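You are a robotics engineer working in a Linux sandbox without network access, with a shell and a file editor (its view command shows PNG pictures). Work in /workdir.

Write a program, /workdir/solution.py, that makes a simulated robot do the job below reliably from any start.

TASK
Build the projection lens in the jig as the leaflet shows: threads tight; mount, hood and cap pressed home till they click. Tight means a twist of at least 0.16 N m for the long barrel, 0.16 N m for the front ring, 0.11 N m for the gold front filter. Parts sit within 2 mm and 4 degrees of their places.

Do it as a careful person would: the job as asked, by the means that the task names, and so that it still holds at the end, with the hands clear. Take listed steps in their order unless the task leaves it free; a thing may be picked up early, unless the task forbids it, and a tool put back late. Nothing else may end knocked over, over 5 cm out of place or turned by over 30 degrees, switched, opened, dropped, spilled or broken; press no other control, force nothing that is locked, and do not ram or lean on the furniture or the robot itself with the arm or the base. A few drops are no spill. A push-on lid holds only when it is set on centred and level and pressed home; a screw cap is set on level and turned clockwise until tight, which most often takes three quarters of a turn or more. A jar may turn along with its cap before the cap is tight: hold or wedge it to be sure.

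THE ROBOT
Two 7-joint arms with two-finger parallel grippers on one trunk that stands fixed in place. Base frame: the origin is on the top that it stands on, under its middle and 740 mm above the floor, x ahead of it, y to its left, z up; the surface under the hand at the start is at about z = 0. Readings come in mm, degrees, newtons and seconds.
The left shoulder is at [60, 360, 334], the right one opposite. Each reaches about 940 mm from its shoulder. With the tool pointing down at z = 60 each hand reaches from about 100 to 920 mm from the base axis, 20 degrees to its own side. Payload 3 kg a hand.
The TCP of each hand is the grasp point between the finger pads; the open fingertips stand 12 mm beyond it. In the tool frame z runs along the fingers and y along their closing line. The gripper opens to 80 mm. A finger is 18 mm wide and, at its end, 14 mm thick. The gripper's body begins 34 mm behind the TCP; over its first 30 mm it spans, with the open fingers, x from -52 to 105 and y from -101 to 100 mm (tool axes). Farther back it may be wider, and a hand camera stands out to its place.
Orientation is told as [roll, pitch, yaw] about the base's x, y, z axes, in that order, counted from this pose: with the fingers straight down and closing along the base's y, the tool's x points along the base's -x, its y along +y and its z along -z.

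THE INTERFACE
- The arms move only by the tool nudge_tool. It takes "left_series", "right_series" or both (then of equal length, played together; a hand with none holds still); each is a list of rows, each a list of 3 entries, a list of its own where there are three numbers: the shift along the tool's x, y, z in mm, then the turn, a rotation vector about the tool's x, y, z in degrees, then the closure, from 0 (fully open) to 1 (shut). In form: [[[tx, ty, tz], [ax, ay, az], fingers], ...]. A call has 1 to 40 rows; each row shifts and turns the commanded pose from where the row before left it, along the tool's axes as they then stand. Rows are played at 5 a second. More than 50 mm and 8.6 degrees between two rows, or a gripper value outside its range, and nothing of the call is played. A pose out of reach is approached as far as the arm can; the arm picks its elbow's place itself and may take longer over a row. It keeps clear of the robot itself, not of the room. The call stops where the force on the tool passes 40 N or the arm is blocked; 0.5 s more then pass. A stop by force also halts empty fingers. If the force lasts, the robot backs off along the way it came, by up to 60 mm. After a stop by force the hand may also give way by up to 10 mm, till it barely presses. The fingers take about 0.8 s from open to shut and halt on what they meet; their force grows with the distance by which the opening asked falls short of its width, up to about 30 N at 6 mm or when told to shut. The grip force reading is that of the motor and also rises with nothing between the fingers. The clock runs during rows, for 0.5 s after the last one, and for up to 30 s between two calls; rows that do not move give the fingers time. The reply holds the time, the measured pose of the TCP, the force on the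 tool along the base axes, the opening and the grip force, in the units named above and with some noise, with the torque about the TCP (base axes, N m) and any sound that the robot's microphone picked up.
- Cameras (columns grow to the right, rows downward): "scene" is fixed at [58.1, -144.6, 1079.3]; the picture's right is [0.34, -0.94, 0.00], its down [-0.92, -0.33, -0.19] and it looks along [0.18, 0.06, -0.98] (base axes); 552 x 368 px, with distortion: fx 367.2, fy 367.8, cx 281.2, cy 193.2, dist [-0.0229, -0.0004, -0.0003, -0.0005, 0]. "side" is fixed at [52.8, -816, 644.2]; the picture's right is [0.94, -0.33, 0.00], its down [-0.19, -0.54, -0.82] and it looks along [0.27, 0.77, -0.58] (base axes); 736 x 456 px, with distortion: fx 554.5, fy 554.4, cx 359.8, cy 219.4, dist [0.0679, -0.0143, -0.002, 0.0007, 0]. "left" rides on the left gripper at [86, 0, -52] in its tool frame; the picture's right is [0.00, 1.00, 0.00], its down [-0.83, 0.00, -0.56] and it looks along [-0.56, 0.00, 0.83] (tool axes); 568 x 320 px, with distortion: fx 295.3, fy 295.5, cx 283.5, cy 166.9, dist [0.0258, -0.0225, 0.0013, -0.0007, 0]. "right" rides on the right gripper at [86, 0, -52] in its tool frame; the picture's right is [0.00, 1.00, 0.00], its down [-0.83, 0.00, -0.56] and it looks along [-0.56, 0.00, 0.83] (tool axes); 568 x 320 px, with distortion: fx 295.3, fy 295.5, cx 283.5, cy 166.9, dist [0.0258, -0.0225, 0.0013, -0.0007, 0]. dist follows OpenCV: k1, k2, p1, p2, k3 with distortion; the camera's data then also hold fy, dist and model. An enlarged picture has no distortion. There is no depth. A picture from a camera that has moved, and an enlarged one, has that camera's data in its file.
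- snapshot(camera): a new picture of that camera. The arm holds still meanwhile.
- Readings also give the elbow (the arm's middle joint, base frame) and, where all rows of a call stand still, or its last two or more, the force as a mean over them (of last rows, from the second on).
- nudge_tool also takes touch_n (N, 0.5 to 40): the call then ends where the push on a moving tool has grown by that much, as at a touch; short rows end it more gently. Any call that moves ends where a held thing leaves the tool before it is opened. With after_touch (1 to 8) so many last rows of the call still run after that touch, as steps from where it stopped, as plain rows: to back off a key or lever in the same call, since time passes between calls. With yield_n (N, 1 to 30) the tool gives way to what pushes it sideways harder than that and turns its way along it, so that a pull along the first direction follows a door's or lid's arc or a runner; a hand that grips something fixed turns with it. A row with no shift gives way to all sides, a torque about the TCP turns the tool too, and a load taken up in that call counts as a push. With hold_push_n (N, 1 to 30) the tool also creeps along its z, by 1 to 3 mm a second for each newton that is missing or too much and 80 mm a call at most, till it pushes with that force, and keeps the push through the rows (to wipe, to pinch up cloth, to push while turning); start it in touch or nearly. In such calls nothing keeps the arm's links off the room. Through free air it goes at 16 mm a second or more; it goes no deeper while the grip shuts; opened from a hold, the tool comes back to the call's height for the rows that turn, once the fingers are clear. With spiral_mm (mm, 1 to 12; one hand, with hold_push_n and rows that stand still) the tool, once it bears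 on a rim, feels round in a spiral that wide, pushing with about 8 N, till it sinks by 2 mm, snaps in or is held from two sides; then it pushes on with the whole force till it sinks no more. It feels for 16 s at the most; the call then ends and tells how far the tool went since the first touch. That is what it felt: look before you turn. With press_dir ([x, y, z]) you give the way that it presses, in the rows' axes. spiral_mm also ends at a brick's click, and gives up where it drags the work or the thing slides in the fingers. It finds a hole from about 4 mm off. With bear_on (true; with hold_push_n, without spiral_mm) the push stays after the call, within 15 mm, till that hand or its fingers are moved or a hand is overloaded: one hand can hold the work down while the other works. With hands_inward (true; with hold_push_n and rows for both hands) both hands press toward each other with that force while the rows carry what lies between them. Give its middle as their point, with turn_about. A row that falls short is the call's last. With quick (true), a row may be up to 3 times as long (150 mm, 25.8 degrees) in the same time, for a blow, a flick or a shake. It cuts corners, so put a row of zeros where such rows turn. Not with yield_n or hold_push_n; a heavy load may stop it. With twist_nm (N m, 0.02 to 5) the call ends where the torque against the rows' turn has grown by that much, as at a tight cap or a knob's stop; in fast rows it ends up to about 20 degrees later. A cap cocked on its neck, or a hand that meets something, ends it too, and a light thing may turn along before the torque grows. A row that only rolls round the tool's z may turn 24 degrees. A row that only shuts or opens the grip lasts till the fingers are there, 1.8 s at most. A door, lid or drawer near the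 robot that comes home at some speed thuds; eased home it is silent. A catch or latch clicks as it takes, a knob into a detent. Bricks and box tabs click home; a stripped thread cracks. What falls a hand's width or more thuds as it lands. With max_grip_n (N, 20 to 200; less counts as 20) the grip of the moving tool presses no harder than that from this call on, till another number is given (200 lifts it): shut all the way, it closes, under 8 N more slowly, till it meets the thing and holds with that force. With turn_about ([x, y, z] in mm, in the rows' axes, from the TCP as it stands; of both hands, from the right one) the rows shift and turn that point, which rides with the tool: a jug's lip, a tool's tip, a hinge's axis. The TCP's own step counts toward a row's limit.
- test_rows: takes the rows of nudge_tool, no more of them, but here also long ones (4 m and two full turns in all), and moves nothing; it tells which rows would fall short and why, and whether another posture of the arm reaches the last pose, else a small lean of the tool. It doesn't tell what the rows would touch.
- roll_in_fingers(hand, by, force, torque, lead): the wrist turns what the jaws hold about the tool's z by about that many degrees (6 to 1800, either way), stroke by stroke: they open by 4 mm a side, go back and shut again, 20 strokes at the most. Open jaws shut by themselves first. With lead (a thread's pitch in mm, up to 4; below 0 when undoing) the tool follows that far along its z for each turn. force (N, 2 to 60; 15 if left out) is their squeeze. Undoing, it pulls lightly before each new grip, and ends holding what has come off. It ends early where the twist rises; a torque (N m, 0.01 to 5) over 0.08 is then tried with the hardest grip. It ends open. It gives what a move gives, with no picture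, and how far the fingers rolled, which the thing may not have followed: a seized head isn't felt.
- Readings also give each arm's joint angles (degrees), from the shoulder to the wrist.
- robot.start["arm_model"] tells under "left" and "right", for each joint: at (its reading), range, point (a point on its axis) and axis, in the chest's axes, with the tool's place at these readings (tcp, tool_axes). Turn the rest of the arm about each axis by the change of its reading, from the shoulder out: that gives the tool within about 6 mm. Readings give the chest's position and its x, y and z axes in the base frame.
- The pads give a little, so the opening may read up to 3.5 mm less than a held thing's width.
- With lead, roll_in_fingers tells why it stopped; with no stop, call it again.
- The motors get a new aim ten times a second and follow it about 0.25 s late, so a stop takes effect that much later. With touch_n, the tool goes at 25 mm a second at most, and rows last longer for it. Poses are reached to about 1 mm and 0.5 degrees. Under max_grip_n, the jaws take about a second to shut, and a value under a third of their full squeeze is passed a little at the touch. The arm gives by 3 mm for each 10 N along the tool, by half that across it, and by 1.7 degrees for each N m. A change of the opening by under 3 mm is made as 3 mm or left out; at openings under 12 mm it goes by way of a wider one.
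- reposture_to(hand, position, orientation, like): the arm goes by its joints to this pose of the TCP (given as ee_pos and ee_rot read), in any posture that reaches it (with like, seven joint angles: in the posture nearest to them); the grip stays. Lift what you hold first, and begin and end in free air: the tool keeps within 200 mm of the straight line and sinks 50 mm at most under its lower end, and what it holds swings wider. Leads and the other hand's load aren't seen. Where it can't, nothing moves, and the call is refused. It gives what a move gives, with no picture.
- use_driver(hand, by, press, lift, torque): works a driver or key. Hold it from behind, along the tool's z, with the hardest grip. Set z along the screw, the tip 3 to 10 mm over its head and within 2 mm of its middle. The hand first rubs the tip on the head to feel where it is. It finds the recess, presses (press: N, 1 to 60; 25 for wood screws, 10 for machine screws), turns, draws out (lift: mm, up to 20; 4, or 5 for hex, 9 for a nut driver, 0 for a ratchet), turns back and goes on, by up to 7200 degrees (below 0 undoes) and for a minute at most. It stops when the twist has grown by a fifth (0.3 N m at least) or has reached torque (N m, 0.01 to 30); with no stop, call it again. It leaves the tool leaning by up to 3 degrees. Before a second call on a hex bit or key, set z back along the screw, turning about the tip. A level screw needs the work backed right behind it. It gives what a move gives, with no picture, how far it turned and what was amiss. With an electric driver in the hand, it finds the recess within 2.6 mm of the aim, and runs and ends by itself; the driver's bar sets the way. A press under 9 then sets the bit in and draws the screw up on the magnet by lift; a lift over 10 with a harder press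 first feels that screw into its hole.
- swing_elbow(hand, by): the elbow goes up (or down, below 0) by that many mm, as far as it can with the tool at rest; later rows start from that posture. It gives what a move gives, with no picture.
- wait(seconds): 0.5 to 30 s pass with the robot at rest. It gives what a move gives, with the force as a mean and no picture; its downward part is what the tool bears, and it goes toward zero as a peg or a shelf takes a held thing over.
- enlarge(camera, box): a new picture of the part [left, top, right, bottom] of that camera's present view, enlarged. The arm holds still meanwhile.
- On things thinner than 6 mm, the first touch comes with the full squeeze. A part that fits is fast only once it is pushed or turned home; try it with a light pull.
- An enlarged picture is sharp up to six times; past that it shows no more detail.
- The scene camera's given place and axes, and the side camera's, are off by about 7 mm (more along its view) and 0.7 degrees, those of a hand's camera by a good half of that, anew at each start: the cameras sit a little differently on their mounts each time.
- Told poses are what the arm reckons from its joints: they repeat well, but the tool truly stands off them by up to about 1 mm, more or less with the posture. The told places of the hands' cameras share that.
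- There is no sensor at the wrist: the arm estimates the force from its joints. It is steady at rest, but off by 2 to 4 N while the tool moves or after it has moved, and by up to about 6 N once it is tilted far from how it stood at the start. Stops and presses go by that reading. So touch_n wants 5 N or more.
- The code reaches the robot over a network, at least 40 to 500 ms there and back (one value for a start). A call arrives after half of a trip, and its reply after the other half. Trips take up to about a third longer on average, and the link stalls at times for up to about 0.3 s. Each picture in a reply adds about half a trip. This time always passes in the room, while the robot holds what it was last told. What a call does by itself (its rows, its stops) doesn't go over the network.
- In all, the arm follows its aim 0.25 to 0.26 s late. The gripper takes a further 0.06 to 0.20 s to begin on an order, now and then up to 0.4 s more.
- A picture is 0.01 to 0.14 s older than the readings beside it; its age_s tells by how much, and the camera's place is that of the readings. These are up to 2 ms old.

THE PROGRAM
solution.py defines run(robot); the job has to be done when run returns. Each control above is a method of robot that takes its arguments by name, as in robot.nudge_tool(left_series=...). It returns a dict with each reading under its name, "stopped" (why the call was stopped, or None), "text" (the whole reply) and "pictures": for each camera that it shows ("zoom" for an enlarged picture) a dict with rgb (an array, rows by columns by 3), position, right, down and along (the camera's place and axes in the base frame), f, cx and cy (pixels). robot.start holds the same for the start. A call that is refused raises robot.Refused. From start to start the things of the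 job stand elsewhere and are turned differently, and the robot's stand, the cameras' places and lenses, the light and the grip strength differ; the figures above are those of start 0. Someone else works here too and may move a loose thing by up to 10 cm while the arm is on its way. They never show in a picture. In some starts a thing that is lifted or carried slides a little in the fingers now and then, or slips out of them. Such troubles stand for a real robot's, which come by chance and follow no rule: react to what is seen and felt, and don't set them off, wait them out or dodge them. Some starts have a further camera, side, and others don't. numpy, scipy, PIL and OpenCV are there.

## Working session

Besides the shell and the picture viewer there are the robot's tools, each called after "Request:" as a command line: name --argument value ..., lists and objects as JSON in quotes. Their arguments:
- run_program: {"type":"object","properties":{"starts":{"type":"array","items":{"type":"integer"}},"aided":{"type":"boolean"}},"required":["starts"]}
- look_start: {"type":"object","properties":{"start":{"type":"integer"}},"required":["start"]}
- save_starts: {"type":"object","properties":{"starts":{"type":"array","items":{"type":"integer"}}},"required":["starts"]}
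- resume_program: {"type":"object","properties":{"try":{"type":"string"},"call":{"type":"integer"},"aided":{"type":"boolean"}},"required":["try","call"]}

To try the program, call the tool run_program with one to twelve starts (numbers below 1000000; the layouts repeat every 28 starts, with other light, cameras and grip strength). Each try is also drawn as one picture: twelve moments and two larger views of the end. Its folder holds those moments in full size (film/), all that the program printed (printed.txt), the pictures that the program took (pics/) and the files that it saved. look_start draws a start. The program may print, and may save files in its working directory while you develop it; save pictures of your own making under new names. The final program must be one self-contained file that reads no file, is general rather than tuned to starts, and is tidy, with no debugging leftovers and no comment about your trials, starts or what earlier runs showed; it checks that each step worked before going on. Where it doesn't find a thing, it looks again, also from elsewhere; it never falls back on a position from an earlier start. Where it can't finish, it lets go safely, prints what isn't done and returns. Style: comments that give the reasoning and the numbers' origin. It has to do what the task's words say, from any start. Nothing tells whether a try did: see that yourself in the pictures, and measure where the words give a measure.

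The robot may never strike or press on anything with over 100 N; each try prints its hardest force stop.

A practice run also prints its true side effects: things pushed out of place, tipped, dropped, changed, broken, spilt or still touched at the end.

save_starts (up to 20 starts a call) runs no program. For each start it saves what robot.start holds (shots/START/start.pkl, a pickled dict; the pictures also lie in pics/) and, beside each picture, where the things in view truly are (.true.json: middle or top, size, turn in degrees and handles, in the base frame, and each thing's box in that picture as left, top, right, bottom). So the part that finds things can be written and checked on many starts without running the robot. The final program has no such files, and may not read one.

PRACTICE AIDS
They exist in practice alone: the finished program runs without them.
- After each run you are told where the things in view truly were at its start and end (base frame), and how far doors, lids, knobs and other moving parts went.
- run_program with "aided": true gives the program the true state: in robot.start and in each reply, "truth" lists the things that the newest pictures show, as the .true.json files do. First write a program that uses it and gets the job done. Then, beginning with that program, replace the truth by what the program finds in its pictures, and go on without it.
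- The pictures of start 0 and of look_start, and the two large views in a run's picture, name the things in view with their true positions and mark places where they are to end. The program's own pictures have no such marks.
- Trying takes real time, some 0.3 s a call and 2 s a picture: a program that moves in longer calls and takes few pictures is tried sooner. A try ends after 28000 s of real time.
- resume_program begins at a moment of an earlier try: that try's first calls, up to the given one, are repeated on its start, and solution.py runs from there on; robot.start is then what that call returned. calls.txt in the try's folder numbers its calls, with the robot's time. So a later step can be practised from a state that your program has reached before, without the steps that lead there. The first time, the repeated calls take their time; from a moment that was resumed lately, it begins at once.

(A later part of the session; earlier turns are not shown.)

```bash
cd /workdir; cat dev/p3_vision.py; cat dev/edit.py dev/build.sh dev/ev.sh dev/cut.sh dev/st.sh
```

```text
# --------------------------------------------------------------------------- pictures

# The hand camera by its data sheet. This only serves for aiming; each picture brings its own figures.
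CAMERA_SIZE, CAMERA_CENTRE, CAMERA_F = np.array([568.0, 320.0]), np.array([283.5, 166.9]), 295.3


class Picture:
    """An enlarged picture (these have no distortion) and the camera that took it. The camera's place is worked
    out from the tool's pose: the place told with a picture differs from that by about 1 mm, too much for these fits."""

    def __init__(self, data, at, axes, lens, screens=()):
        self.rgb = data["rgb"].astype(np.float32)
        self.size = np.array(self.rgb.shape[1::-1])
        self.f, self.centre = data["f"], np.array([data["cx"], data["cy"]])
        self.told_place, self.told_axes = at + axes @ CAMERA_AT, axes @ CAMERA_AXES
        self.correct(lens)
        self.clear = np.ones(self.rgb.shape[:2], np.uint8)      # where nothing screens the view
        for screen in screens:
            cv2.fillConvexPoly(self.clear, cv2.convexHull(self.pixel(screen).astype(np.int32)), 0)

    def correct(self, lens):
        """lens: the camera's shift (mm) and turn (degrees) from its told place, in its own axes."""
        self.place = self.told_place + self.told_axes @ lens[:3]
        self.axes = self.told_axes @ Rotation.from_rotvec(lens[3:], degrees=True).as_matrix()

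    def pixel(self, points):
        q = (np.asarray(points, float) - self.place) @ self.axes
        return self.centre + self.f * q[..., :2] / np.maximum(q[..., 2:], 1.0)

    def on_plane(self, pixels, z):
        flat = (np.asarray(pixels, float) - self.centre) / self.f
        ray = np.concatenate([flat, np.ones(flat.shape[:-1] + (1,))], -1) @ self.axes.T
        return self.place + ray * (z - self.place[2]) / np.minimum(ray[..., 2:], -1e-3)

    def scale(self, point):
        """Pixels per mm at that point."""
        return self.f / max(1.0, (np.asarray(point) - self.place) @ self.axes[:, 2])

    def shows(self, pixels):
        """Which of these pixels lie in the picture and are not screened."""
        inside = np.clip(pixels, 2, self.size - 3)
        return (inside == pixels).all(-1) & (self.clear[inside[..., 1].astype(int), inside[..., 0].astype(int)] > 0)

    def sample(self, pixels, image=None):
        image = self.rgb if image is None else image
        flat = pixels.reshape(-1, 2).astype(np.float32)
        rows = np.resize(flat, (math.ceil(len(flat) / 1024), 1024, 2))
        values = cv2.remap(image, rows, None, cv2.INTER_LINEAR, borderMode=cv2.BORDER_REPLICATE)
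        return values.reshape(-1, *image.shape[2:])[:len(flat)].reshape(pixels.shape[:-1] + image.shape[2:])

    def tone(self):
        """Colours on a log scale, on which shade and colour cast only add a constant."""
        return np.log(cv2.GaussianBlur(self.rgb, (0, 0), 0.8) + 12)

    def mat(self):
        """Which pixels have about the hue of the blue mat. It is the commonest bluish hue in any view of the table."""
        hue = self.tone[..., [0, 2]] - self.tone[..., [1]]
        bluish = hue[..., 1] - hue[..., 0] > 0.22
        return np.linalg.norm(hue - np.median(hue[bluish], 0), axis=-1) < 0.12 if bluish.any() else bluish

    def foreign(self):
        """How unlike the mat around it each pixel is, in hue or brightness. Above 1 it is not the mat."""
        weight = cv2.GaussianBlur(self.mat.astype(np.float32), (0, 0), 14)
        off = self.tone - cv2.GaussianBlur(self.tone * self.mat[..., None], (0, 0), 14) / (weight[..., None] + 1e-6)
        bright = off.mean(-1)
        unlike = np.hypot(np.linalg.norm(off - bright[..., None], axis=-1) / 0.11, bright / 0.55)
        return np.where(weight > 0.03, np.minimum(unlike, 3), 3).astype(np.float32)

    def mat_tone(self):
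        return np.median(self.tone[self.mat], 0) if self.mat.any() else np.zeros(3)

    def colour(self, points):
        """The colour at these points, in the terms of the table of parts; NaN where they are not seen."""
        pixels = self.pixel(points)
        tone = self.sample(pixels, self.tone) - self.mat_tone
        colour = np.concatenate([tone.mean(-1, keepdims=True), tone[..., [0, 2]] - tone[..., [1]]], -1)
        return np.where(self.shows(pixels)[..., None], colour, np.nan)

    @functools.lru_cache(maxsize=4)
    def gradients(self, blur):
        """Change of each colour along the rows and down the columns. It is taken on a log scale, so that shade
        and colour cast matter little, and times the blur, so that a step reads alike at any blur."""
        smooth = cv2.GaussianBlur(np.log(self.rgb + 25), (0, 0), blur)
        return [cv2.Sobel(smooth, cv2.CV_32F, *order) * (blur / 8) for order in ((1, 0), (0, 1))]

    def slope(self, points, tangents, blur):
        """Change of each colour across the edges through these points; zero outside the picture."""
        pixels = self.pixel(points)
        along = self.pixel(points + 0.1 * tangents) - pixels
        along /= np.linalg.norm(along, axis=-1, keepdims=True) + 1e-9
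        across, down = (self.sample(pixels, image) for image in self.gradients(blur))
        return (across * along[..., 1:] - down * along[..., :1]) * self.shows(pixels)[..., None]

    def edge(self, points, tangents, blur):
        """From 0 toward 1: how clearly an edge runs there. It levels off, so that no glint outweighs a faint rim."""
        strength = np.linalg.norm(self.slope(points, tangents, blur), axis=-1)
        return strength / (strength + 0.04)


def photo(arm, around=None, half=None, screens=()):
    """A picture from the hand's camera: its whole view, or enlarged to show half mm round a point.
    screens: the points of solids that may stand in the way, besides the fingers."""
    middle, reach = CAMERA_SIZE / 2, CAMERA_SIZE / 2
    if around is not None:
        seen = ((around - arm.at) @ arm.axes - CAMERA_AT) @ CAMERA_AXES
        reach = reach * np.clip(half * CAMERA_F / seen[2] / reach[1], 1 / 6, 1)        # no more detail past six times
        middle = np.clip(CAMERA_CENTRE + CAMERA_F * seen[:2] / seen[2], reach, CAMERA_SIZE - reach)
    reply = arm.robot.enlarge(camera=arm.name, box=[int(edge) for edge in (*(middle - reach), *(middle + reach))])
    fingers = (arm.at + finger_points(arm.width) @ arm.axes.T).reshape(2, -1, 3)
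    return Picture(reply["pictures"]["zoom"], arm.at, arm.axes, arm.lens, [*fingers, *screens])


def climb(score, start, steps, spans=1, rounds=8):
    """The best parameters near start, on a lattice of these steps that reaches so many of them either way.
    score takes many sets of parameters at once."""
    spans = np.broadcast_to(spans, len(start)).astype(int) * (np.array(steps) != 0)
    moves = np.stack(np.meshgrid(*(np.arange(-span, span + 1) for span in spans)), -1).reshape(-1, len(start))
    moves = moves[np.argsort(np.linalg.norm(moves, axis=1))] * steps
    for _ in range(rounds):
        scores = score(start + moves)
        start = start + moves[scores.argmax()]
        if scores.argmax() == 0:
            break
    return start, scores.max()


def circle(radius, z, count):
    """Points and tangents of a circle around the z axis."""
    angle = np.arange(count) * 2 * math.pi / count
    out = np.stack([np.cos(angle), np.sin(angle), 0 * angle], 1)
    return radius * out + [0, 0, z], np.cross([0, 0, 1.0], out)


def square(half, z, count):
    """Points and tangents on the four sides of a square, short of its corners, and their outward normals."""
    out = np.repeat([[1.0, 0, 0], [0, 1, 0], [-1, 0, 0], [0, -1, 0]], count, 0)
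    tangents = np.cross([0, 0, 1.0], out)
    return half * (out + np.tile(np.linspace(-0.8, 0.8, count), 4)[:, None] * tangents) + [0, 0, z], tangents, out
def sub(f,a,b):
    f='/workdir/dev/'+f; s=open(f).read(); assert s.count(a)==1,(f,a,s.count(a)); open(f,'w').write(s.replace(a,b))
P,M,V,S,J='p1_parts.py','p2_motion.py','p3_vision.py','p4_survey.py','p5_job.py'
#!/bin/sh
# build.sh [extra files] -> solution.py
cd /workdir/dev; cat p0_head.py p1_parts.py p2_motion.py p3_vision.py p4_survey.py p4b_stray.py p5_job.py "$@" > ../solution.py; python3 -m py_compile ../solution.py; wc -l ../solution.py
python3 /workdir/dev/check.py
#!/bin/sh
# ev.sh RUN [from] : events only
awk -v p="${2:-set_up}" '$0~p{f=1} f' runs/$1/log.txt | grep "HEARD\|^!!\|  cal \|> put_on\|> screw\|> thumb\|> push_home\|> feel_for\|> set_down\|> survey\| roll " | sed "s/^ *//; s/{.*}//; s/\] \[.*) w [0-9.]*/]/; s/ t[0-9]* / /; s/, / /g; s/  */ /g; s/ nudg [0-9]*//; s/ roll 0/ roll/; s/ it has come off.*/ OFF/; s/ the twist at.*/ TW/; s/ stopped in.*//; s/HEARD //; s/> put_on /\n/; s/> push_home.*True/LP/; s/> push_home.*False/P/; s/> thumb.*/TH/; s/> screw.*/SCREW/; s/ *$//" | tr '\n' '|' | sed 's/||/\n/g'; echo
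#!/bin/sh
# cut.sh RUN 'start pattern' [lines] : compact log from that pattern on
awk -v p="$2" '$0~p{f=1} f' runs/$1/log.txt | grep -v "test:\|things (" | sed "s/stopped in row//; s/the force on the tool.*/force/; s/{.touch_n.: \([0-9]*\).0}/tch\1/; s/^ *//; s/ yaw.*tilt/ tilt/; s/ t[0-9]* / /; s/nudg //; s/{.by.: \([0-9.]*\), .force.: \([0-9]*\), .torque.: \([0-9.]*\), .lead.: 1.0}/by\1 f\2 q\3/; s/ (\(left\|right\) hand)//; s/, / /g; s/  */ /g" | cut -c1-${4:-150} | head -${3:-40}
#!/bin/sh
# st.sh RUNPREFIX : stray events
for d in runs/$1_start*; do echo "== ${d##*start}"; grep "^!!\| repo " $d/log.txt | grep -v "^!! short\|^!! take \|^!! put_on\|^!! approach\|^!! set_down\|^!! recover\|^!! lower" | sed 's/^!! //; s/.* repo .*/REPOSTURE/; s/LOOK //; s/ | true/ =/; s/SURVEY /S:/; s/TURN //; s/ lean [0-9]*//; s/is no longer in the hand/SLIP/' | cut -c1-60 | tr '\n' '|' | sed 's/|DROP /\n/g; s/^DROP //' | cut -c1-${2:-400}; echo; done
```

```bash
cd /workdir; cat dev/p4_survey.py; cat dev/tail.py
```

```text
# --------------------------------------------------------------------------- fitting shapes to a picture

def carried(points, poses):
    """Points of a shape at each of many poses (x, y, z, yaw)."""
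    return points @ about_z(poses[:, 3]).transpose(0, 2, 1) + poses[:, None, :3]


def edge_score(picture, points, tangents, blur):
    def score(poses):
        return picture.edge(carried(points, poses), carried(tangents, poses * [0, 0, 0, 1]), blur).mean(1)
    return score


def unlikeness(colours, wanted):
    """0 for the wanted colour, 1 for another or none."""
    off = np.linalg.norm((colours - wanted) / COLOUR_SPREAD, axis=-1)
    return np.minimum(np.nan_to_num(off, nan=1.0), 1.0)


def outline(part, eye):
    """The edges that a camera sees on a part; eye is the camera's place in the part's own axes."""
    if part is LYING_BARREL:
        half, axis = BARREL.height / 2, np.array([0, 0, part.grip])
        facing = math.atan2(eye[2] - axis[2], eye[1])
        grazing = math.acos(min(1.0, TUBE_RADIUS / math.hypot(eye[1], eye[2] - axis[2])))
        along, arc = np.linspace(FLANGE_LENGTH - half, half, 24), facing + np.linspace(-1.1, 1.1, 16)
        pieces = [(along, TUBE_RADIUS, np.full(24, facing + side * grazing), True) for side in (-1, 1)]
        pieces += [(np.full(16, at), radius, arc, False) for at, radius in
                   ((-half, BARREL.radius), (half - BAND_LENGTH, TUBE_RADIUS), (half, TUBE_RADIUS))]
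        dip = Rotation.from_euler("y", BARREL_DIP, degrees=True).as_matrix()
        points = np.vstack([np.c_[at, r * np.cos(angle), r * np.sin(angle)] for at, r, angle, _ in pieces])
        tangents = np.vstack([np.tile([1.0, 0, 0], (len(at), 1)) if straight else np.c_[0 * at, -np.sin(angle), np.cos(angle)]
                              for at, _, angle, straight in pieces])
        return points @ dip.T + axis, tangents @ dip.T
    shapes = [circle(radius, z, 48) for radius, z in part.rims]
    if part is MOUNT:
        shapes.append(square(MOUNT_HALF, MOUNT_PLATE, 24)[:2])
    elif 25 < part.height < 50 or part is CAP:
        # The near side of its foot tells a tall part from a lower, wider one, and is far clearer than the cap's white top.
        points, tangents = circle(*(CAP.under[0] if part is CAP else (part.radius, 0.7)), 144)
        near = points[:, :2] @ eye[:2] > part.radius * max(part.radius, 0.5 * np.linalg.norm(eye[:2]))
        shapes.append((points[near], tangents[near]))
    return tuple(map(np.vstack, zip(*shapes)))


def patches(part):
    """Points on a part's faces, and their colours."""
    if part is LYING_BARREL:
        def strip(alongs):
            return np.array([(u, v, part.grip + math.sqrt(TUBE_RADIUS ** 2 - v * v))
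                             for u in alongs for v in range(-14, 15, 7)])
        return [(strip((-42, -30, -18)), BLACK), (strip((0, 15, 29)), BLACK), (strip((39, 44)), SILVER)]
    return [(circle(radius, z, 24)[0], colour) for radius, z, colour in part.paint]


def fit(picture, part, near, reach, turn=180.0):
    """The pose (x, y, z, yaw) of a part, at most reach mm and turn degrees from near, and how clear its edges are."""
    pose = np.array(near, float)
    turns = part is LYING_BARREL or part is MOUNT
    if part is LYING_BARREL and turn > 10:
        # Edges alone cannot tell its ends apart; the black tube and the silver band can.
        def painted(poses):
            return -sum(unlikeness(picture.colour(carried(points, poses)), colour).mean(1) for points, colour in patches(part))
        pose = climb(painted, pose, (5, 5, 0, 10), (reach // 5, reach // 5, 0, turn // 10), rounds=1)[0]
        reach = turn = 6
    points, tangents = outline(part, (picture.place - pose[:3]) @ about_z(pose[3]))
    blur = round(min(4.0, max(1.0, 0.8 * picture.scale(pose[:3]))))
    rough = edge_score(picture, points[::2], tangents[::2], blur)
    pose = climb(rough, pose, (1.3, 1.3, 0, 0), math.ceil(reach / 1.3), rounds=1)[0]
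    if turns:
        pose = climb(rough, pose, (1, 1, 0, 2), (1, 1, 0, math.ceil(min(turn, 45) / 2)), rounds=2)[0]
    for blur, step in ((max(1.0, blur / 2), 0.45), (1.0, 0.15), (1.0, 0.06)):
        pose, score = climb(edge_score(picture, points, tangents, blur), pose, np.array([1, 1, 0, 2 * turns]) * step)
    return pose, score


def misfit(picture, part, pose, score):
    """How badly a fitted part agrees with the picture, by its edges and its colours. A true one has well under 1."""
    colours = [unlikeness(picture.colour(carried(points, pose[None])[0]), colour) for points, colour in patches(part)]
    return (1 - score) + 1.5 * np.mean([np.median(off) for off in colours])


def shows_near_side(picture, part, place):
    """Whether a ring sits on the barrel there. The barrel hides its far side. Most of its near side has to be
    more like its own colour than like the barrel, another ring or the mat."""
    points, colour = patches(part)[0]
    points = points + place
    seen = picture.colour(points[np.argsort(np.linalg.norm(points - picture.place, axis=1))[:len(points) // 2]])
    off = [np.linalg.norm((seen - other) / COLOUR_SPREAD, axis=-1) for other in (colour, BLACK, SILVER, ORANGE, SHADE)]
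    return np.mean(off[0] <= np.min(off, 0)) > 0.5


def fit_jig(picture, near, reach):
    """The jig's pose in this one picture, at most reach mm from near, from the rims of the pale frame round its pocket."""
    outer, inner = square(FRAME_OUTER, FRAME_TOP, 20), square(FRAME_INNER, FRAME_TOP, 20)
    points, tangents, walls = (np.vstack([a, sign * b]) for a, b, sign in zip(outer, inner, (1, -1, -1)))
    points[:, 2] = FRAME_TOP
    # A wall that the camera sees may be lit or in shade. Only the rims that hide their walls are sure edges.
    sure = (((picture.place - near[:3]) @ about_z(near[3]) - points) * walls).sum(1) < 0

    def paler_inside(blur):
        def score(poses):
            step = picture.slope(carried(points[sure], poses), carried(tangents[sure], poses * [0, 0, 0, 1]), blur)[..., 0]
            return (step / (abs(step) + 0.04)).mean(1)
        return score

    pose = near
    if reach > 2:
        pose = climb(paler_inside(4), pose, (1.5, 1.5, 4, 3), (reach / 1.5, reach / 1.5, 3, 1), rounds=1)[0]
        pose = climb(paler_inside(4), pose, (1.2, 1.2, 1.8, 1.2))[0]
    for blur, step in ((2, 0.4), (1.2, 0.15), (1.2, 0.05)):
        pose, score = climb(paler_inside(blur), pose, np.array([1, 1, 1.5, 1]) * step)
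    return pose, score


def calibrate(pictures, near):
    """How the camera sits on the hand (see Picture) and where the jig stands as this arm reckons, from views of
    the jig from several sides: only the true mounting makes them all agree. Also the remaining error, in mm."""
    def errors(guess, views):
        lens, jig, scale = guess[:6], guess[6:10], guess[10]
        found = [0.02 * lens[:3], 0.2 * lens[3:], [30 * scale, 0.6 * jig[2]]]      # all are known to be small
        for picture, place, side in views:
            picture.correct(lens)
            off = (jig[:3] + [0, 0, FRAME_TOP] - picture.place) @ picture.axes - place * (1 + scale)
            ray = place / np.linalg.norm(place)
            found += [off - 0.6 * ray * (off @ ray), [0.7 * wrap(bearing(picture.axes @ side) - jig[3])]]  # depth is vaguer
        return np.concatenate(found)

    guess = np.r_[np.zeros(6), near, 0]
    for reach in (15, 2):           # the second round starts from the first one's result, which glints cannot lead astray
        for picture in pictures:
            picture.correct(guess[:6])
        fits = [(picture, *fit_jig(picture, guess[6:10], reach)) for picture in pictures]
        clear = max(0.4, 0.8 * max(score for _, _, score in fits))
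        views = [(picture, (pose[:3] + [0, 0, FRAME_TOP] - picture.place) @ picture.axes,
                  np.r_[unit(pose[3]), 0] @ picture.axes) for picture, pose, score in fits if score > clear]
        if len(views) < 4:
            return np.zeros(6), near, math.inf
        best = least_squares(errors, guess, loss="soft_l1", f_scale=0.3, args=(views,))
        guess = best.x
    return guess[:6], guess[6:10], math.sqrt(np.mean(best.fun ** 2))


# --------------------------------------------------------------------------- the table seen from above

STEP = 2.0                      # mm for each cell of the plan
PLAN = np.stack(np.meshgrid(np.arange(-100, 860, STEP), np.arange(-760, 761, STEP), indexing="ij"), -1)


def plan_of(picture, z):
    """Which cells of the plan, at that height, the picture shows, and which of them are not mat."""
    pixels = picture.pixel(np.dstack([PLAN, np.full(PLAN.shape[:2], z)]))
    seen = picture.shows(pixels)
    return seen, seen & (picture.sample(pixels, picture.foreign) > 1)


def on_plan(plan, xy):
    cells = np.clip(np.rint((xy - PLAN[0, 0]) / STEP).astype(int), 0, np.array(plan.shape) - 1)
    return plan[cells[..., 0], cells[..., 1]]


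def blobs(picture):
    """Middle and half width of each patch that stands out from the mat and is seen whole."""
    seen, solid = plan_of(picture, 10.0)
    solid = cv2.morphologyEx(solid.astype(np.uint8), cv2.MORPH_CLOSE, np.ones((3, 3))) > 0
    holes = ndimage.label(~solid)[0]
    solid |= np.bincount(holes.ravel())[holes] * STEP ** 2 < 3000       # the mat shows through the rings
    depth = cv2.GaussianBlur(ndimage.distance_transform_edt(solid | ~seen) * STEP, (0, 0), 1.5)
    in_view = ndimage.distance_transform_edt(seen) * STEP
    peaks = (depth == ndimage.maximum_filter(depth, 15)) & (depth > 8) & (depth < 70) & (in_view > depth + 6)
    found = []
    for half, xy in sorted(zip(depth[peaks], PLAN[peaks]), key=lambda peak: -peak[0]):
        # Much of the ground round a loose thing is mat; that rules out the leaflet and the robot's own body.
        around = on_plan(seen & ~solid, xy + circle(1.45 * half + 10, 0, 48)[0][:, :2])
        if around.mean() > 0.45 and all(np.linalg.norm(xy - other) > max(42, 1.3 * size) for other, size in found):
            found.append((xy, half))
    return found


def furniture(overviews):
    """The table's corners, the leaflet's foot (x, y, z, yaw) and the rough pose of the jig, or None for the jig."""
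    seen, solid = np.sum([plan_of(picture, 0.0) for picture in overviews], 0)
    share = np.where(seen > 0, solid / np.maximum(seen, 1), 0.5)
    pieces = ndimage.label(ndimage.binary_opening(share < 0.4, iterations=3))[0]
    table = np.percentile(PLAN[pieces == np.bincount(pieces.ravel())[1:].argmax() + 1], (0.3, 99.7), axis=0)

    def contrast(inside, outside):
        return lambda poses: (on_plan(share, carried(inside, poses)[..., :2]).mean(1)
                              - on_plan(share, carried(outside, poses)[..., :2]).mean(1))

    # The leaflet leans back, so only the strip at its foot lies where the plan shows it.
    foot = np.linspace(-1, 1, 41)[:, None] * [0, LEAFLET_WIDTH / 2 - 6, 0]
    ends = np.array([[x, side * (LEAFLET_WIDTH / 2 + y), 0] for x in (6, 14) for y in (8, 16, 30, 45) for side in (-1, 1)])
    edge = contrast(foot + [7, 0, 0], np.vstack([foot - [7, 0, 0], ends]))
    leaflet = climb(edge, np.array([table[1, 0] - 200, 0, 0, 0]), (8, 12, 0, 2.5), (18, 30, 0, 5), rounds=1)[0]
    leaflet = climb(edge, leaflet, (2, 2, 0, 0.5), 3)[0]

    large = [xy for picture in overviews for xy, half in blobs(picture) if 0.8 < half / JIG_PLATE[0] < 1.2]
    if not large:
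        return table, leaflet, None
    rim = square(1, 0, 14)[0]
    plate = contrast(rim * np.r_[JIG_PLATE - 5, 0], rim * np.r_[JIG_PLATE + 5, 0])
    return table, leaflet, climb(plate, np.r_[np.median(large, 0), 0, 0], (3, 3, 0, 3), (5, 5, 0, 30), rounds=1)[0]


class Thing:
    """A loose part on the table, or, with no part, a patch that fits none and is only kept clear of."""

    def __init__(self, part, pose):
        self.part, self.pose = part, pose
        self.top = part.height if part else LYING_BARREL.height

    def width(self, grasp):
        """What the jaws should read in that grasp."""
        on_flange = self.part is LYING_BARREL and (grasp[:2] - self.pose[:2]) @ unit(self.pose[3]) < -20
        return 2 * BARREL.radius - 1 if on_flange else self.part.width

    def hull(self):
        """Points all round it."""
        if self.part is LYING_BARREL:
            points = box_points(np.array([-0.5, 0.5]) * BARREL.height, (-BARREL.radius, BARREL.radius), (0, self.top), 18)
        else:
            points = np.vstack([circle(self.part.radius, z, 16)[0] for z in np.linspace(0, self.top, 2 + int(self.top // 20))])
            if self.part is MOUNT:
                side = (-MOUNT_HALF, MOUNT_HALF)
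                points = np.vstack([points, box_points(side, side, (0, MOUNT_PLATE), 18)])
        return carried(points, self.pose[None])[0]

    def outside(self, xy):
        """How far these places lie outside its outline."""
        local = abs((xy - self.pose[:2]) @ about_z(self.pose[3])[:2, :2])
        if self.part is LYING_BARREL:
            return (local - [BARREL.height / 2, BARREL.radius]).max(-1)
        if self.part is MOUNT:
            return local.max(-1) - MOUNT_HALF
        return np.linalg.norm(local, axis=-1) - (self.part.radius if self.part else TOWER_RADIUS)


def likeliest(picture, parts, part, pose):
    """Which of these parts it is that stands at that pose, where it has been fitted as part."""
    if part is LYING_BARREL:
        return part
    alike = [other for other in parts if abs(other.radius - part.radius) < 4 and other is not BARREL]
    return min(alike + [part],
               key=lambda other: misfit(picture, other, *fit(picture, other, pose, 10, 8)) - 0.1 * (other is part))


def guesses_at(picture, xy, half, parts):
    """What the patch with this middle and half width may be, by its close-up: each thing with its misfit."""
    shapes = {part.name: part for part in parts}.values()
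    for part in itertools.chain(shapes, [LYING_BARREL] * (BARREL in parts)):
        if -9 < half - part.radius < 14:
            # A patch's middle is that of the outline, which lies at half the part's height.
            middle = picture.on_plane(picture.pixel([*xy, 10.0]), part.height / 2)
            pose, score = fit(picture, part, np.r_[middle[:2], 0, 0], 45 if part is LYING_BARREL else 14)
            yield misfit(picture, part, pose, score), Thing(part, pose)


def identify(guesses, places, parts, worst, doubted):
    """The things at the places of the patches: the best guesses, up to the worst misfit, that use each part and
    each place once. doubted: a thing that is not to be taken for the same part again, or None."""
    things, wanted = [], [part.name for part in parts]
    for cost, thing in sorted(guesses, key=lambda guess: guess[0]):
        if doubted and doubted.part.name == thing.part.name and doubted.outside(thing.pose[:2]) < 0:
            continue
        if cost < worst and thing.part.name in wanted and all(other.outside(thing.pose[:2]) > 10 for other in things):
            things.append(thing)
            wanted.remove(thing.part.name)
    for xy in places:
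        if all(thing.outside(xy) > 0.6 * thing.top for thing in things):
            things.append(Thing(None, np.r_[xy, 0, 0]))
    return things


# ---- development only
import pickle, time, traceback, resource
LOG = open('log.txt', 'w')
SHOTS = []
def fmt(x):
    if isinstance(x, np.ndarray): return str(np.round(x, 1).tolist())
    if isinstance(x, (float, np.floating)): return '%.2f' % x
    if isinstance(x, Part): return x.name + ('_' if x is LYING_BARREL else '')
    if isinstance(x, Arm): return x.name[0].upper()
    if isinstance(x, Thing): return '<%s %s>' % (fmt(x.part), fmt(x.pose))
    if isinstance(x, (tuple, list)): return '(' + ', '.join(fmt(y) for y in x) + ')'
    if isinstance(x, (Picture, Job)): return ''
    return str(x)
def log(*a): print(*[fmt(x) for x in a], file=LOG, flush=True)
STATE = dict(stage='', truth=None, n=0, t=0)
class Spy:
    def __init__(self, robot): self.r, self.start, self.Refused = robot, robot.start, robot.Refused
    def __getattr__(self, name):
        def call(**k):
            if STATE['n'] > 5000: raise RuntimeError('too many calls')
            r = getattr(self.r, name)(**k); STATE['n'] += 1; STATE['t'] = r.get('time_s', STATE['t'])
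            if name == 'enlarge':
                STATE['truth'] = r.get('truth'); STATE['data'] = r['pictures']['zoom']
                if r.get('heard'): log('      HEARD in enlarge', r['heard'])
            elif name == 'snapshot': pass
            elif name == 'test_rows':
                if 'every row is in reach' not in r['text']: log('      test:', r['text'][:110].replace('\n', ' '))
            else:
                h = k.get('hand') or ('left' if 'left_series' in k else 'right'); rows = k.get(h + '_series', [])
                opts = {a: b for a, b in k.items() if 'series' not in a and a != 'hand'}
                log('     #%d t%.0f' % (STATE['n'], STATE['t']), h[0], name[:4], len(rows), opts or '', np.array(r[h + '_ee_pos']), np.array(r[h + '_ee_rot']), 'F', np.array(r[h + '_ft_force']),
                    'T', r[h + '_torque'], 'w', r[h + '_grip_width'], 'j%d,%d' % tuple(r[h + '_joint angles'][4:6]) if abs(r[h + '_joint angles'][4]) > 60 else '', 'TW%d' % r[h + '_joint angles'][2] if abs(r[h + '_joint angles'][2]) > 80 else '', r.get('fingers rolled', ''), 'HEARD ' + str(r['heard']) if r.get('heard') else '', (r['stopped'] or '')[:60], 'SHORT' if 'out of reach' in r['text'] else '')
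            return r
        return call
def spy(owner, name, show=True):
    inner = getattr(owner, name)
    def outer(*a, **k):
        log('>', name, *a[1:]); old, STATE['stage'] = STATE['stage'], name
        try: out = inner(*a, **k)
        except Trouble as e: log('!!', name, e); raise
        finally: STATE['stage'] = old
        if out is not None: log('  <', name, out)
        if name == 'survey': log('  things', a[0].room.things)
        if name == 'calibrate': log('  cal', np.round(a[1].lens, 2).tolist(), a[1].jig)
        if name == 'take_if_free' and out: log('  hold', a[0].hold.foot, a[0].hold.yaw, a[0].hold.lean); inhand(a[0], 'lifted')
        if name == 'fasten': log('  clicks', a[0].robot.snaps - a[0].robot.pops)
        return out
    setattr(owner, name, outer)
for _n in ('set_up', 'calibrate', 'survey', 'inspect', 'approach', 'take_if_free', 'set_down', 'lower', 'put_on', 'screw', 'thumb', 'push_home', 'feel_for', 'fasten', 'withdraw', 'recover'): spy(Job, _n)
_photo = photo
def photo(arm, around=None, half=None, screens=(), tag=None):
    p = _photo(arm, around, half, screens); tag = tag or STATE['stage']
    if tag not in ('set_up', 'calibrate') and (tag != 'survey' or JOB[0].placed):
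        SHOTS.append(dict(tag=tag, n=STATE['n'], arm=arm.name, data=STATE['data'], lens=arm.lens, jig=arm.jig, at=arm.at, axes=arm.axes, width=arm.width, truth=STATE['truth'], around=around,
                          placed=len(JOB[0].placed), foot=JOB[0].hold.foot if JOB[0].hold else None))
    if STATE['truth'] and around is not None and tag not in ('survey', 'calibrate'):
        t = min(STATE['truth'], key=lambda t: np.linalg.norm(np.array(t['centre']) - around))
        log('     truth', t['name'], t['centre'], t['foot_top_z'], 'yaw', t.get('yaw'), 'tilt', t.get('tilt'), 'rel', (np.array(t['centre']) - arm.at) @ arm.axes)
    return p
_fit = fit
def fit(picture, part, near, reach, turn=180.0):
    pose, score = _fit(picture, part, near, reach, turn)
    if STATE['stage'] not in ('survey', 'likeliest'): log('     fit', part, pose, score, 'misfit', misfit(picture, part, pose, score))
    return pose, score
_likeliest = likeliest
def likeliest(*a):
    old, STATE['stage'] = STATE['stage'], 'likeliest'
    try: return _likeliest(*a)
    finally: STATE['stage'] = old
def inhand(job, tag):
    if INHAND and job.hold: photo(job.hold.arm, job.hold.arm.at + job.hold.arm.axes @ [10, 0, 8], 40, tag=tag)
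_travel = Job.travel
def travel(self, arm, goal):
    _travel(self, arm, goal); inhand(self, 'hover')
Job.travel = travel
_feel = Arm.feel
def feel(self, pose, step, force):
    out = _feel(self, pose, step, force)
    if not out and np.linalg.norm(self.at - pose[:3]) > 3: log('!! short', self.reply['text'][:900].replace('\n', ' '))
    return out
Arm.feel = feel
JOB = []
_init = Job.__init__
def init(self, robot): _init(self, robot); JOB.append(self)
Job.__init__ = init
_run = run
def run(robot):
    try: _run(Spy(robot))
    except Exception: log(traceback.format_exc()); print(traceback.format_exc()[-200:])
    finally: pickle.dump(SHOTS, open('shots.pkl', 'wb')); print('calls', STATE['n'], 'time', STATE['t'], 'MB', resource.getrusage(resource.RUSAGE_SELF).ru_maxrss // 1024)
INHAND = True

TN = {'gold cell': 'gold lens cell', 'red cell': 'red lens cell', 'green cell': 'green lens cell', 'blue cell': 'blue lens cell',
      'focus ring': 'ribbed focus ring', 'square mount': 'square lens mount', 'white cap': 'white lens cap'}
CASES = []
_strays = Job.strays
def strays(self, part, xy, reach, without=None):
    n = len(SHOTS); old, STATE['stage'] = STATE['stage'], 'stray'
    try: found = _strays(self, part, xy, reach, without)
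    finally: STATE['stage'] = old
    ts = [u for s in SHOTS[n:][::-1] for u in s['truth'] or [] if u['name'] == TN.get(part.name, part.name)]
    t = min(ts, key=lambda u: math.dist(u['centre'][:2], xy)) if ts else None
    CASES.append(dict(part=part.name, placed=len(self.placed), jig=self.room.jig, screens=self.screens(), truth=t, shots=SHOTS[n:], reach=reach + part.height / 2,
                      known=[(k.part.name, k.pose) for k in self.room.things if k.part and k is not without]))
    pickle.dump(CASES, open('cases.pkl', 'wb'))
    b = found[0] if found else None
    log('!! LOOK r%d v%d' % (reach, len(SHOTS) - n), 'm%.2f t%d' % (b.misfit, abs(wrap(b.pose[4]))) if b else '-',
        ('| true t%d z%d err%d' % (t['tilt'], t['centre'][2], math.dist(b.pose[:3], t['centre']) if b else -1)) if t else '| ?')
    return found
Job.strays = strays
_turn_up = Hold.turn_up
def turn_up(self, tilt):
    a = self.lean; _turn_up(self, tilt); log('!! TURN %d>%d' % (a, self.lean))
Hold.turn_up = turn_up
```

```bash
cd /workdir; ls runs | tail -14; grep -n "!!" runs/065_start266/log.txt | head -20; cat runs/065_start266/printed.txt | tail -20
```

```text
064_start250
065_start246
065_start250
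065_start251
065_start258
065_start259
065_start260
065_start261
065_start262
065_start263
065_start264
065_start265
065_start266
066_start251
66:!! lower the square mount is no longer in the hand
67:!! put_on the square mount is no longer in the hand
113:!! LOOK r85 v4 m0.32 t15 | true t16 z19 err0
123:!! LOOK r15 v4 m0.43 t15 | true t16 z19 err1
131:!! TURN 0>-16
151:!! LOOK r30 v4 m0.25 t0 | true t0 z10 err1
259:!! take_if_free the red cell is not where it was seen
260:!! put_on the red cell is not where it was seen
284:!! LOOK r10 v4 m0.40 t0 | true t0 z8 err1
479:!! take_if_free the long barrel is no longer in the hand
480:!! put_on the long barrel is no longer in the hand
605:!! lower there is no clear way for the left arm
606:!! put_on there is no clear way for the left arm
1219:!! set_down there is no way to set the aperture ring down
1833:!! set_down there is no way to set the aperture ring down
1835:!! short time_s: 1319.7 left_ee_pos: [198.3, -278.1, 15.2] left_ee_rot: [0.4, 0.3, -149.9] left_ft_force: [0.5, 1.8, 2.3] left_torque: [-0.08, 0.1, 0.26] left_grip_width: 53.5 left_grasp_force: 32.9 left_joint angles: [50.0, 51.5, 29.9, 98.9, -38.1, 39.8, -49.3] left_elbow: [216.1, 109.9, 474.9] right_ee_pos: [498.4, -480.1, 350.2] right_ee_rot: [0.0, -0.1, -0.1] right_ft_force: [-1.0, 3.3, 0.2] right_torque: [-0.43, 0.05, 0.02] right_grip_width: 62.8 right_grasp_force: 0.1 right_joint angles: [-21.6, -17.0, 5.9, 134.3, 1.9, 62.5, -16.7] right_elbow: [50.1, -346.8, 659.9] left joints allow a turn about the tool's z of: [30.0, -40.0] chest position: [0.2, -0.2, 334.2] chest axes: [[1.0, 0.0, 0.0], [0.0, 1.0, 0.0], [0.0, 0.0, 1.0]]
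the square mount is no longer in the hand; looking again
the red cell is not where it was seen; looking again
the long barrel is no longer in the hand; looking again
there is no clear way for the left arm; looking again
Stopped: there is no way to set the aperture ring down.
Not done: aperture ring, orange trim ring, focus ring, front ring, gold front filter, lens hood, white cap.
calls 1977 time 1330.5 MB 332
```

```bash
cd /workdir; sed -n 572,612p runs/065_start266/log.txt | cut -c1-210; echo ...; sed -n 1830,1850p runs/065_start266/log.txt | cut -c1-200; grep -n "" runs/065_start266/calls.txt | sed -n 1,3p
```

```text
      test: left hand would fall short: row 6, 7, 8 (row 6: the arm would meet the other arm; short by 10.0 mm and 1.0 deg
      test: left hand would fall short: row 6, 7, 8 (row 6: the arm would meet the other arm; short by 7.0 mm and 1.0 degr
      test: left hand would fall short: row 6, 7, 8 (row 6: the arm would meet the other arm; short by 41.0 mm and 3.0 deg
      test: left hand would fall short: row 6, 7, 8 (row 6: the arm would meet the other arm; short by 51.0 mm and 4.0 deg
      test: left hand would fall short: row 6, 7, 8 (row 6: the arm would meet the other arm; short by 35.0 mm and 2.0 deg
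      test: left hand would fall short: row 2 (row 2: the arm would meet the other arm; short by 1.0 mm and 4.0 degrees; a
      test: left hand would fall short: row 1, 2, 3 (row 1: the arm would meet the other arm; short by 25.0 mm and 0.0 deg
      test: left hand would fall short: row 1, 2, 3 (row 1: the arm would meet the other arm; short by 75.0 mm and 0.0 deg
      test: left hand would fall short: row 1, 2, 3 (row 1: the arm would meet the other arm; short by 135.0 mm and 0.0 de
      test: left hand would fall short: row 1, 2, 3 (row 1: the arm would meet the other arm; short by 184.0 mm and 0.0 de
      test: left hand would fall short: row 1, 2, 3 (row 1: the arm would meet the other arm; short by 275.0 mm and 0.0 de
     #734 t1053 l nudg 13  [200.2, -278.4, 56.7] [0.0, -0.2, -149.5] F [0.6, -0.6, -3.3] T (-0.05, 0.28, -0.39) w 69.40      
  < approach (L, [198.5, -279.1, 15.0, -150.0, 0.0])
     truth aperture ring (198.00, -278.00, 8.00) (0.00, 16.00) yaw 35.00 tilt 0 rel [-1.5, -1.5, 48.7]
     fit aperture ring [197.8, -278.0, -0.4, 0.0] 0.91 misfit 0.41
     #736 t1054 l nudg 2  [197.6, -277.2, 44.1] [0.0, -0.2, -149.9] F [1.7, 0.5, -1.7] T (-0.11, 0.19, 0.08) w 69.40      
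     #737 t1057 l nudg 12 {'touch_n': 10.0} [198.1, -277.6, 15.3] [0.1, 0.3, -150.0] F [0.8, -1.5, -2.7] T (0.03, 0.09, 0.09) w 69.40      
     #738 t1059 l nudg 2  [198.0, -277.6, 15.4] [0.1, 0.3, -150.0] F [0.7, -1.4, -2.5] T (0.03, 0.10, 0.09) w 53.60      
     #739 t1061 l nudg 4  [197.7, -277.5, 44.9] [0.1, 0.3, -149.9] F [0.1, -1.8, -4.7] T (-0.08, 0.05, 0.08) w 53.60      
  < take_if_free True
  hold [-0.5, 0.0, 15.8] 150.00 0
     truth aperture ring (198.00, -278.00, 38.00) (30.00, 46.00) yaw 35.00 tilt 0 rel [-0.0, 0.6, 6.9]
> lower aperture ring
      test: left hand would fall short: row 1 (row 1: the arm would meet the other arm; short by 48.0 mm and 0.0 degrees; 
      test: left hand would fall short: row 1 (row 1: the arm would meet the other arm; short by 99.0 mm and 0.0 degrees; 
      test: left hand would fall short: row 1 (row 1: the arm would meet the other arm; short by 159.0 mm and 0.0 degrees;
      test: left hand would fall short: row 1, 2 (row 1: the arm would meet the other arm; short by 228.0 mm and 0.0 degre
      test: left hand would fall short: row 1, 2 (row 1: the arm would meet the other arm; short by 298.0 mm and 0.0 degre
      test: left hand would fall short: row 2 (row 2: the arm would meet the other arm; short by 16.0 mm and 0.0 degrees; 
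      test: left hand would fall short: row 2 (row 2: the arm would meet the other arm; short by 16.0 mm and 0.0 degrees; 
      test: left hand would fall short: row 2 (row 2: the arm would meet the other arm; short by 16.0 mm and 0.0 degrees; 
      test: left hand would fall short: row 2 (row 2: the arm would meet the other arm; short by 16.0 mm and 0.0 degrees; 
      test: left hand would fall short: row 2 (row 2: the arm would meet the other arm; short by 16.0 mm and 0.0 degrees; 
!! lower there is no clear way for the left arm
!! put_on there is no clear way for the left arm
> set_down
      test: left hand would fall short: row 1 (row 1: the arm would meet the other arm; short by 99.0 mm and 0.0 degrees; 
      test: left hand would fall short: row 1 (row 1: the arm would meet the other arm; short by 99.0 mm and 0.0 degrees; 
      test: left hand would fall short: row 1, 2 (row 1: the arm would meet the other arm; short by 159.0 mm and 0.0 degre
      test: left hand would fall short: row 1 (row 1: the arm would meet the other arm; short by 159.0 mm and 0.0 degrees;
      test: left hand would fall short: row 1, 2 (row 1: the arm would meet the other arm; short by 228.0 mm and 0.0 degre
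...
      test: left hand would fall short: row 2, 12, 13, 14, 15 (row 2: the arm would meet the other arm; short by 16.0 mm a
      test: left hand would fall short: row 2, 11, 12, 13 (row 2: the arm would meet the other arm; short by 16.0 mm and 0
      test: left hand would fall short: row 2, 13, 14, 15 (row 2: the arm would meet the other arm; short by 16.0 mm and 0
!! set_down there is no way to set the aperture ring down
     #1973 t1320 l nudg 17 {'touch_n': 10.0} [198.3, -278.1, 15.2] [0.4, 0.3, -149.9] F [0.5, 1.8, 2.3] T (-0.08, 0.10, 0.26) w 53.50      
!! short time_s: 1319.7 left_ee_pos: [198.3, -278.1, 15.2] left_ee_rot: [0.4, 0.3, -149.9] left_ft_force: [0.5, 1.8, 2.3] left_torque: [-0.08, 0.1, 0.26] left_grip_width: 53.5 left_grasp_force: 32.9 l
     #1974 t1321 l nudg 2  [198.4, -278.1, 15.1] [0.4, 0.2, -149.9] F [1.3, -0.5, -1.8] T (-0.03, 0.16, 0.23) w 69.50      
     #1975 t1323 l nudg 4  [197.8, -277.8, 54.1] [0.1, 0.0, -150.0] F [1.7, -1.9, -1.9] T (-0.09, 0.45, -0.12) w 69.50      
     #1977 t1330 l nudg 31  [499.1, 480.0, 351.8] [0.1, -0.1, 0.0] F [0.7, -1.4, -3.5] T (-0.23, 0.10, -0.02) w 69.50      
1:1 3.0 s nudge_tool
2:2 5.5 s nudge_tool
3:3 6.8 s nudge_tool
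```

```bash
cd /workdir; sed -n 535,573p runs/065_start266/log.txt | cut -c1-170 | uniq -c | head -50; sed -n 1836,1840p runs/065_start266/log.txt | cut -c1-200
```

```text
      1      #690 t1027 r nudg 2  [390.0, -19.3, 99.8] [0.0, 0.2, 100.3] F [0.2, 0.5, -0.7] T (-0.12, 0.05, 0.03) w 62.80      
      1 > inspect R long barrel 17.50
      1      #691 t1028 r nudg 3  [389.8, -19.5, 152.7] [0.0, 0.2, 100.3] F [0.6, 1.6, -1.4] T (-0.18, 0.16, -0.09) w 62.80      
      1      truth blue lens cell (390.00, -20.00, 99.00) (91.00, 108.00) yaw 18.00 tilt 0 rel [0.3, -0.1, 53.7]
      1      fit long barrel [389.8, -20.2, 17.5, 0.1] 0.84 misfit 0.27
      1   < inspect True
      1   clicks 1
      1 > put_on aperture ring
      1 > take_if_free <aperture ring [198.5, -279.1, 0.0, 0.0]>
      1 > approach <aperture ring [198.5, -279.1, 0.0, 0.0]>
      1      #694 t1034 r nudg 19  [498.2, -480.6, 350.3] [0.0, -0.1, -0.2] F [-0.5, 3.1, 0.1] T (-0.43, 0.02, -0.01) w 62.80      
      1       test: left hand would fall short: row 8 (row 8: the arm would meet the other arm; short by 5.0 mm and 1.0 degrees; a
      1       test: left hand would fall short: row 11 (row 11: the arm would meet the other arm; short by 9.0 mm and 0.0 degrees;
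      1       test: left hand would fall short: row 8 (row 8: the arm would meet the other arm; short by 8.0 mm and 1.0 degrees; a
      1       test: left hand would fall short: row 11 (row 11: the arm would meet the other arm; short by 9.0 mm and 0.0 degrees;
      1       test: left hand would fall short: row 8, 9, 10 (row 8: the arm would meet the other arm; short by 10.0 mm and 1.0 de
      1       test: left hand would fall short: row 11, 12, 13 (row 11: the arm would meet the other arm; short by 19.0 mm and 0.0
      1       test: left hand would fall short: row 8, 9 (row 8: the arm would meet the other arm; short by 30.0 mm and 3.0 degree
      1       test: left hand would fall short: row 11, 12, 13 (row 11: the arm would meet the other arm; short by 25.0 mm and 0.0
      1       test: left hand would fall short: row 8, 9, 10 (row 8: the arm would meet the other arm; short by 42.0 mm and 5.0 de
      1       test: left hand would fall short: row 11, 12, 13 (row 11: the arm would meet the other arm; short by 32.0 mm and 0.0
      1       test: left hand would fall short: row 8, 9, 10 (row 8: the arm would meet the other arm; short by 22.0 mm and 3.0 de
      1       test: left hand would fall short: row 11, 12, 13 (row 11: the arm would meet the other arm; short by 17.0 mm and 0.0
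      1      #708 t1045 l nudg 30  [202.9, -277.4, 85.2] [0.0, 0.3, -134.5] F [0.7, -0.9, -2.2] T (-0.01, 0.36, 0.04) w 69.40      SHORT
      1       test: left hand would fall short: row 2, 3, 4 (row 2: the arm would meet the robot's body; short by 1.0 mm and 7.0 d
      1       test: left hand would fall short: row 6, 7, 8 (row 6: the arm would meet the other arm; short by 33.0 mm and 0.0 deg
      1       test: left hand would fall short: row 1, 2, 3, 4 (row 1: the arm would meet the other arm; short by 25.0 mm and 0.0 
      1       test: left hand would fall short: row 1, 6, 7, 8 (row 1: the arm would meet the other arm; short by 25.0 mm and 0.0 
      1       test: left hand would fall short: row 1, 2, 3, 4 (row 1: the arm would meet the other arm; short by 75.0 mm and 0.0 
      1       test: left hand would fall short: row 1, 2, 3, 6, 7, 8 (row 1: the arm would meet the other arm; short by 75.0 mm an
      1       test: left hand would fall short: row 1, 2, 3, 4 (row 1: the arm would meet the other arm; short by 135.0 mm and 0.0
      1       test: left hand would fall short: row 1, 2, 3, 4, 5, 6, 7, 8 (row 1: the arm would meet the other arm; short by 135.
      1       test: left hand would fall short: row 1, 2, 3, 4 (row 1: the arm would meet the other arm; short by 184.0 mm and 0.0
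      1       test: left hand would fall short: row 1, 6, 7, 8 (row 1: the arm would meet the other arm; short by 184.0 mm and 0.0
      1       test: left hand would fall short: row 1, 2, 3, 4 (row 1: the arm would meet the other arm; short by 275.0 mm and 0.0
      1       test: left hand would fall short: row 1, 2, 3, 4, 5, 6, 7, 8 (row 1: the arm would meet the other arm; short by 275.
      1       test: left hand would fall short: row 6, 7, 8 (row 6: the arm would meet the other arm; short by 17.0 mm and 1.0 deg
      1       test: left hand would fall short: row 6, 7, 8 (row 6: the arm would meet the other arm; short by 10.0 mm and 1.0 deg
      1       test: left hand would fall short: row 6, 7, 8 (row 6: the arm would meet the other arm; short by 7.0 mm and 1.0 degr
     #1974 t1321 l nudg 2  [198.4, -278.1, 15.1] [0.4, 0.2, -149.9] F [1.3, -0.5, -1.8] T (-0.03, 0.16, 0.23) w 69.50      
     #1975 t1323 l nudg 4  [197.8, -277.8, 54.1] [0.1, 0.0, -150.0] F [1.7, -1.9, -1.9] T (-0.09, 0.45, -0.12) w 69.50      
     #1977 t1330 l nudg 31  [499.1, 480.0, 351.8] [0.1, -0.1, 0.0] F [0.7, -1.4, -3.5] T (-0.23, 0.10, -0.02) w 69.50      
```

```bash
cd /workdir; grep -n "def unwind" -A16 old/dev_064/p2_motion.py; grep -n "joints\|twisted" dev/p*.py dev/tail.py | cut -c1-150; grep -h -B6 "< inspect False" runs/06[2-5]_start*/log.txt | grep "> inspect" | sort | uniq -c; grep -c "" /dev/null; for f in runs/06[2-5]_start*/log.txt; do awk '/^> inspect/{p=$0} /< inspect False/{print FILENAME, p}' $f; done
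```

```text
299:    def unwind(self):
300-        """If the wrist has turned over all the same, turn it back while the hand rises."""
301-        joints = self.reply[self.name + "_joint angles"]
302-        if abs(joints[4]) > 100 and joints[5] < 20:
303-            self.line(raised(self.aim, max(self.aim[2], 120)))
304-            middle = bearing(self.aim[:2] - self.base) - 45 * self.side
305-            yaw = wrap(middle + np.clip(wrap(self.aim[3] - middle), -130, 130))
306-            place = self.base + 420 * unit(bearing(self.aim[:2] - self.base))
307-            with contextlib.suppress(Mishap):       # it may find a way from the next pose
308-                reply = self.robot.reposture_to(hand=self.name, position=[*place.tolist(), 320], orientation=[0, 0, float(yaw)],
309-                                                like=list(self.robot.start[self.name + "_joint angles"]))
310-                self.note(reply, lost=True)
311-                self.trail = []
312-
313-    def swing(self, a, b):
314-        """Poses from a to b on an arc around the arm's base, which a straight line might cut."""
315-        def polar(p):
dev/p2_motion.py:205:        self.width, self.joints = reply[self.name + "_grip_width"], reply[self.name + "_joint angles"]
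dev/p2_motion.py:208:            self.aim[3] = bearing(self.at[:2] - self.base) + self.side * self.joints[6]
dev/p2_motion.py:300:        """Go by the joints into a posture like the one at the start, high up and well inside the arm's reach."""
dev/p2_motion.py:313:        if abs(self.joints[4]) > 100 and self.joints[5] < 20:
dev/p2_motion.py:317:    def twisted(self):
dev/p2_motion.py:320:        return abs(self.joints[2]) > 100
dev/p5_job.py:155:        if arm.twisted():
dev/p5_job.py:164:        if arm.twisted():
dev/p5_job.py:485:        """Lower the held part into its place. It is twisted to and fro on the way: sliding friction then leaves
0
runs/063_start250/log.txt > inspect R square mount 11.30
runs/065_start266/log.txt > inspect R square mount 11.30
```

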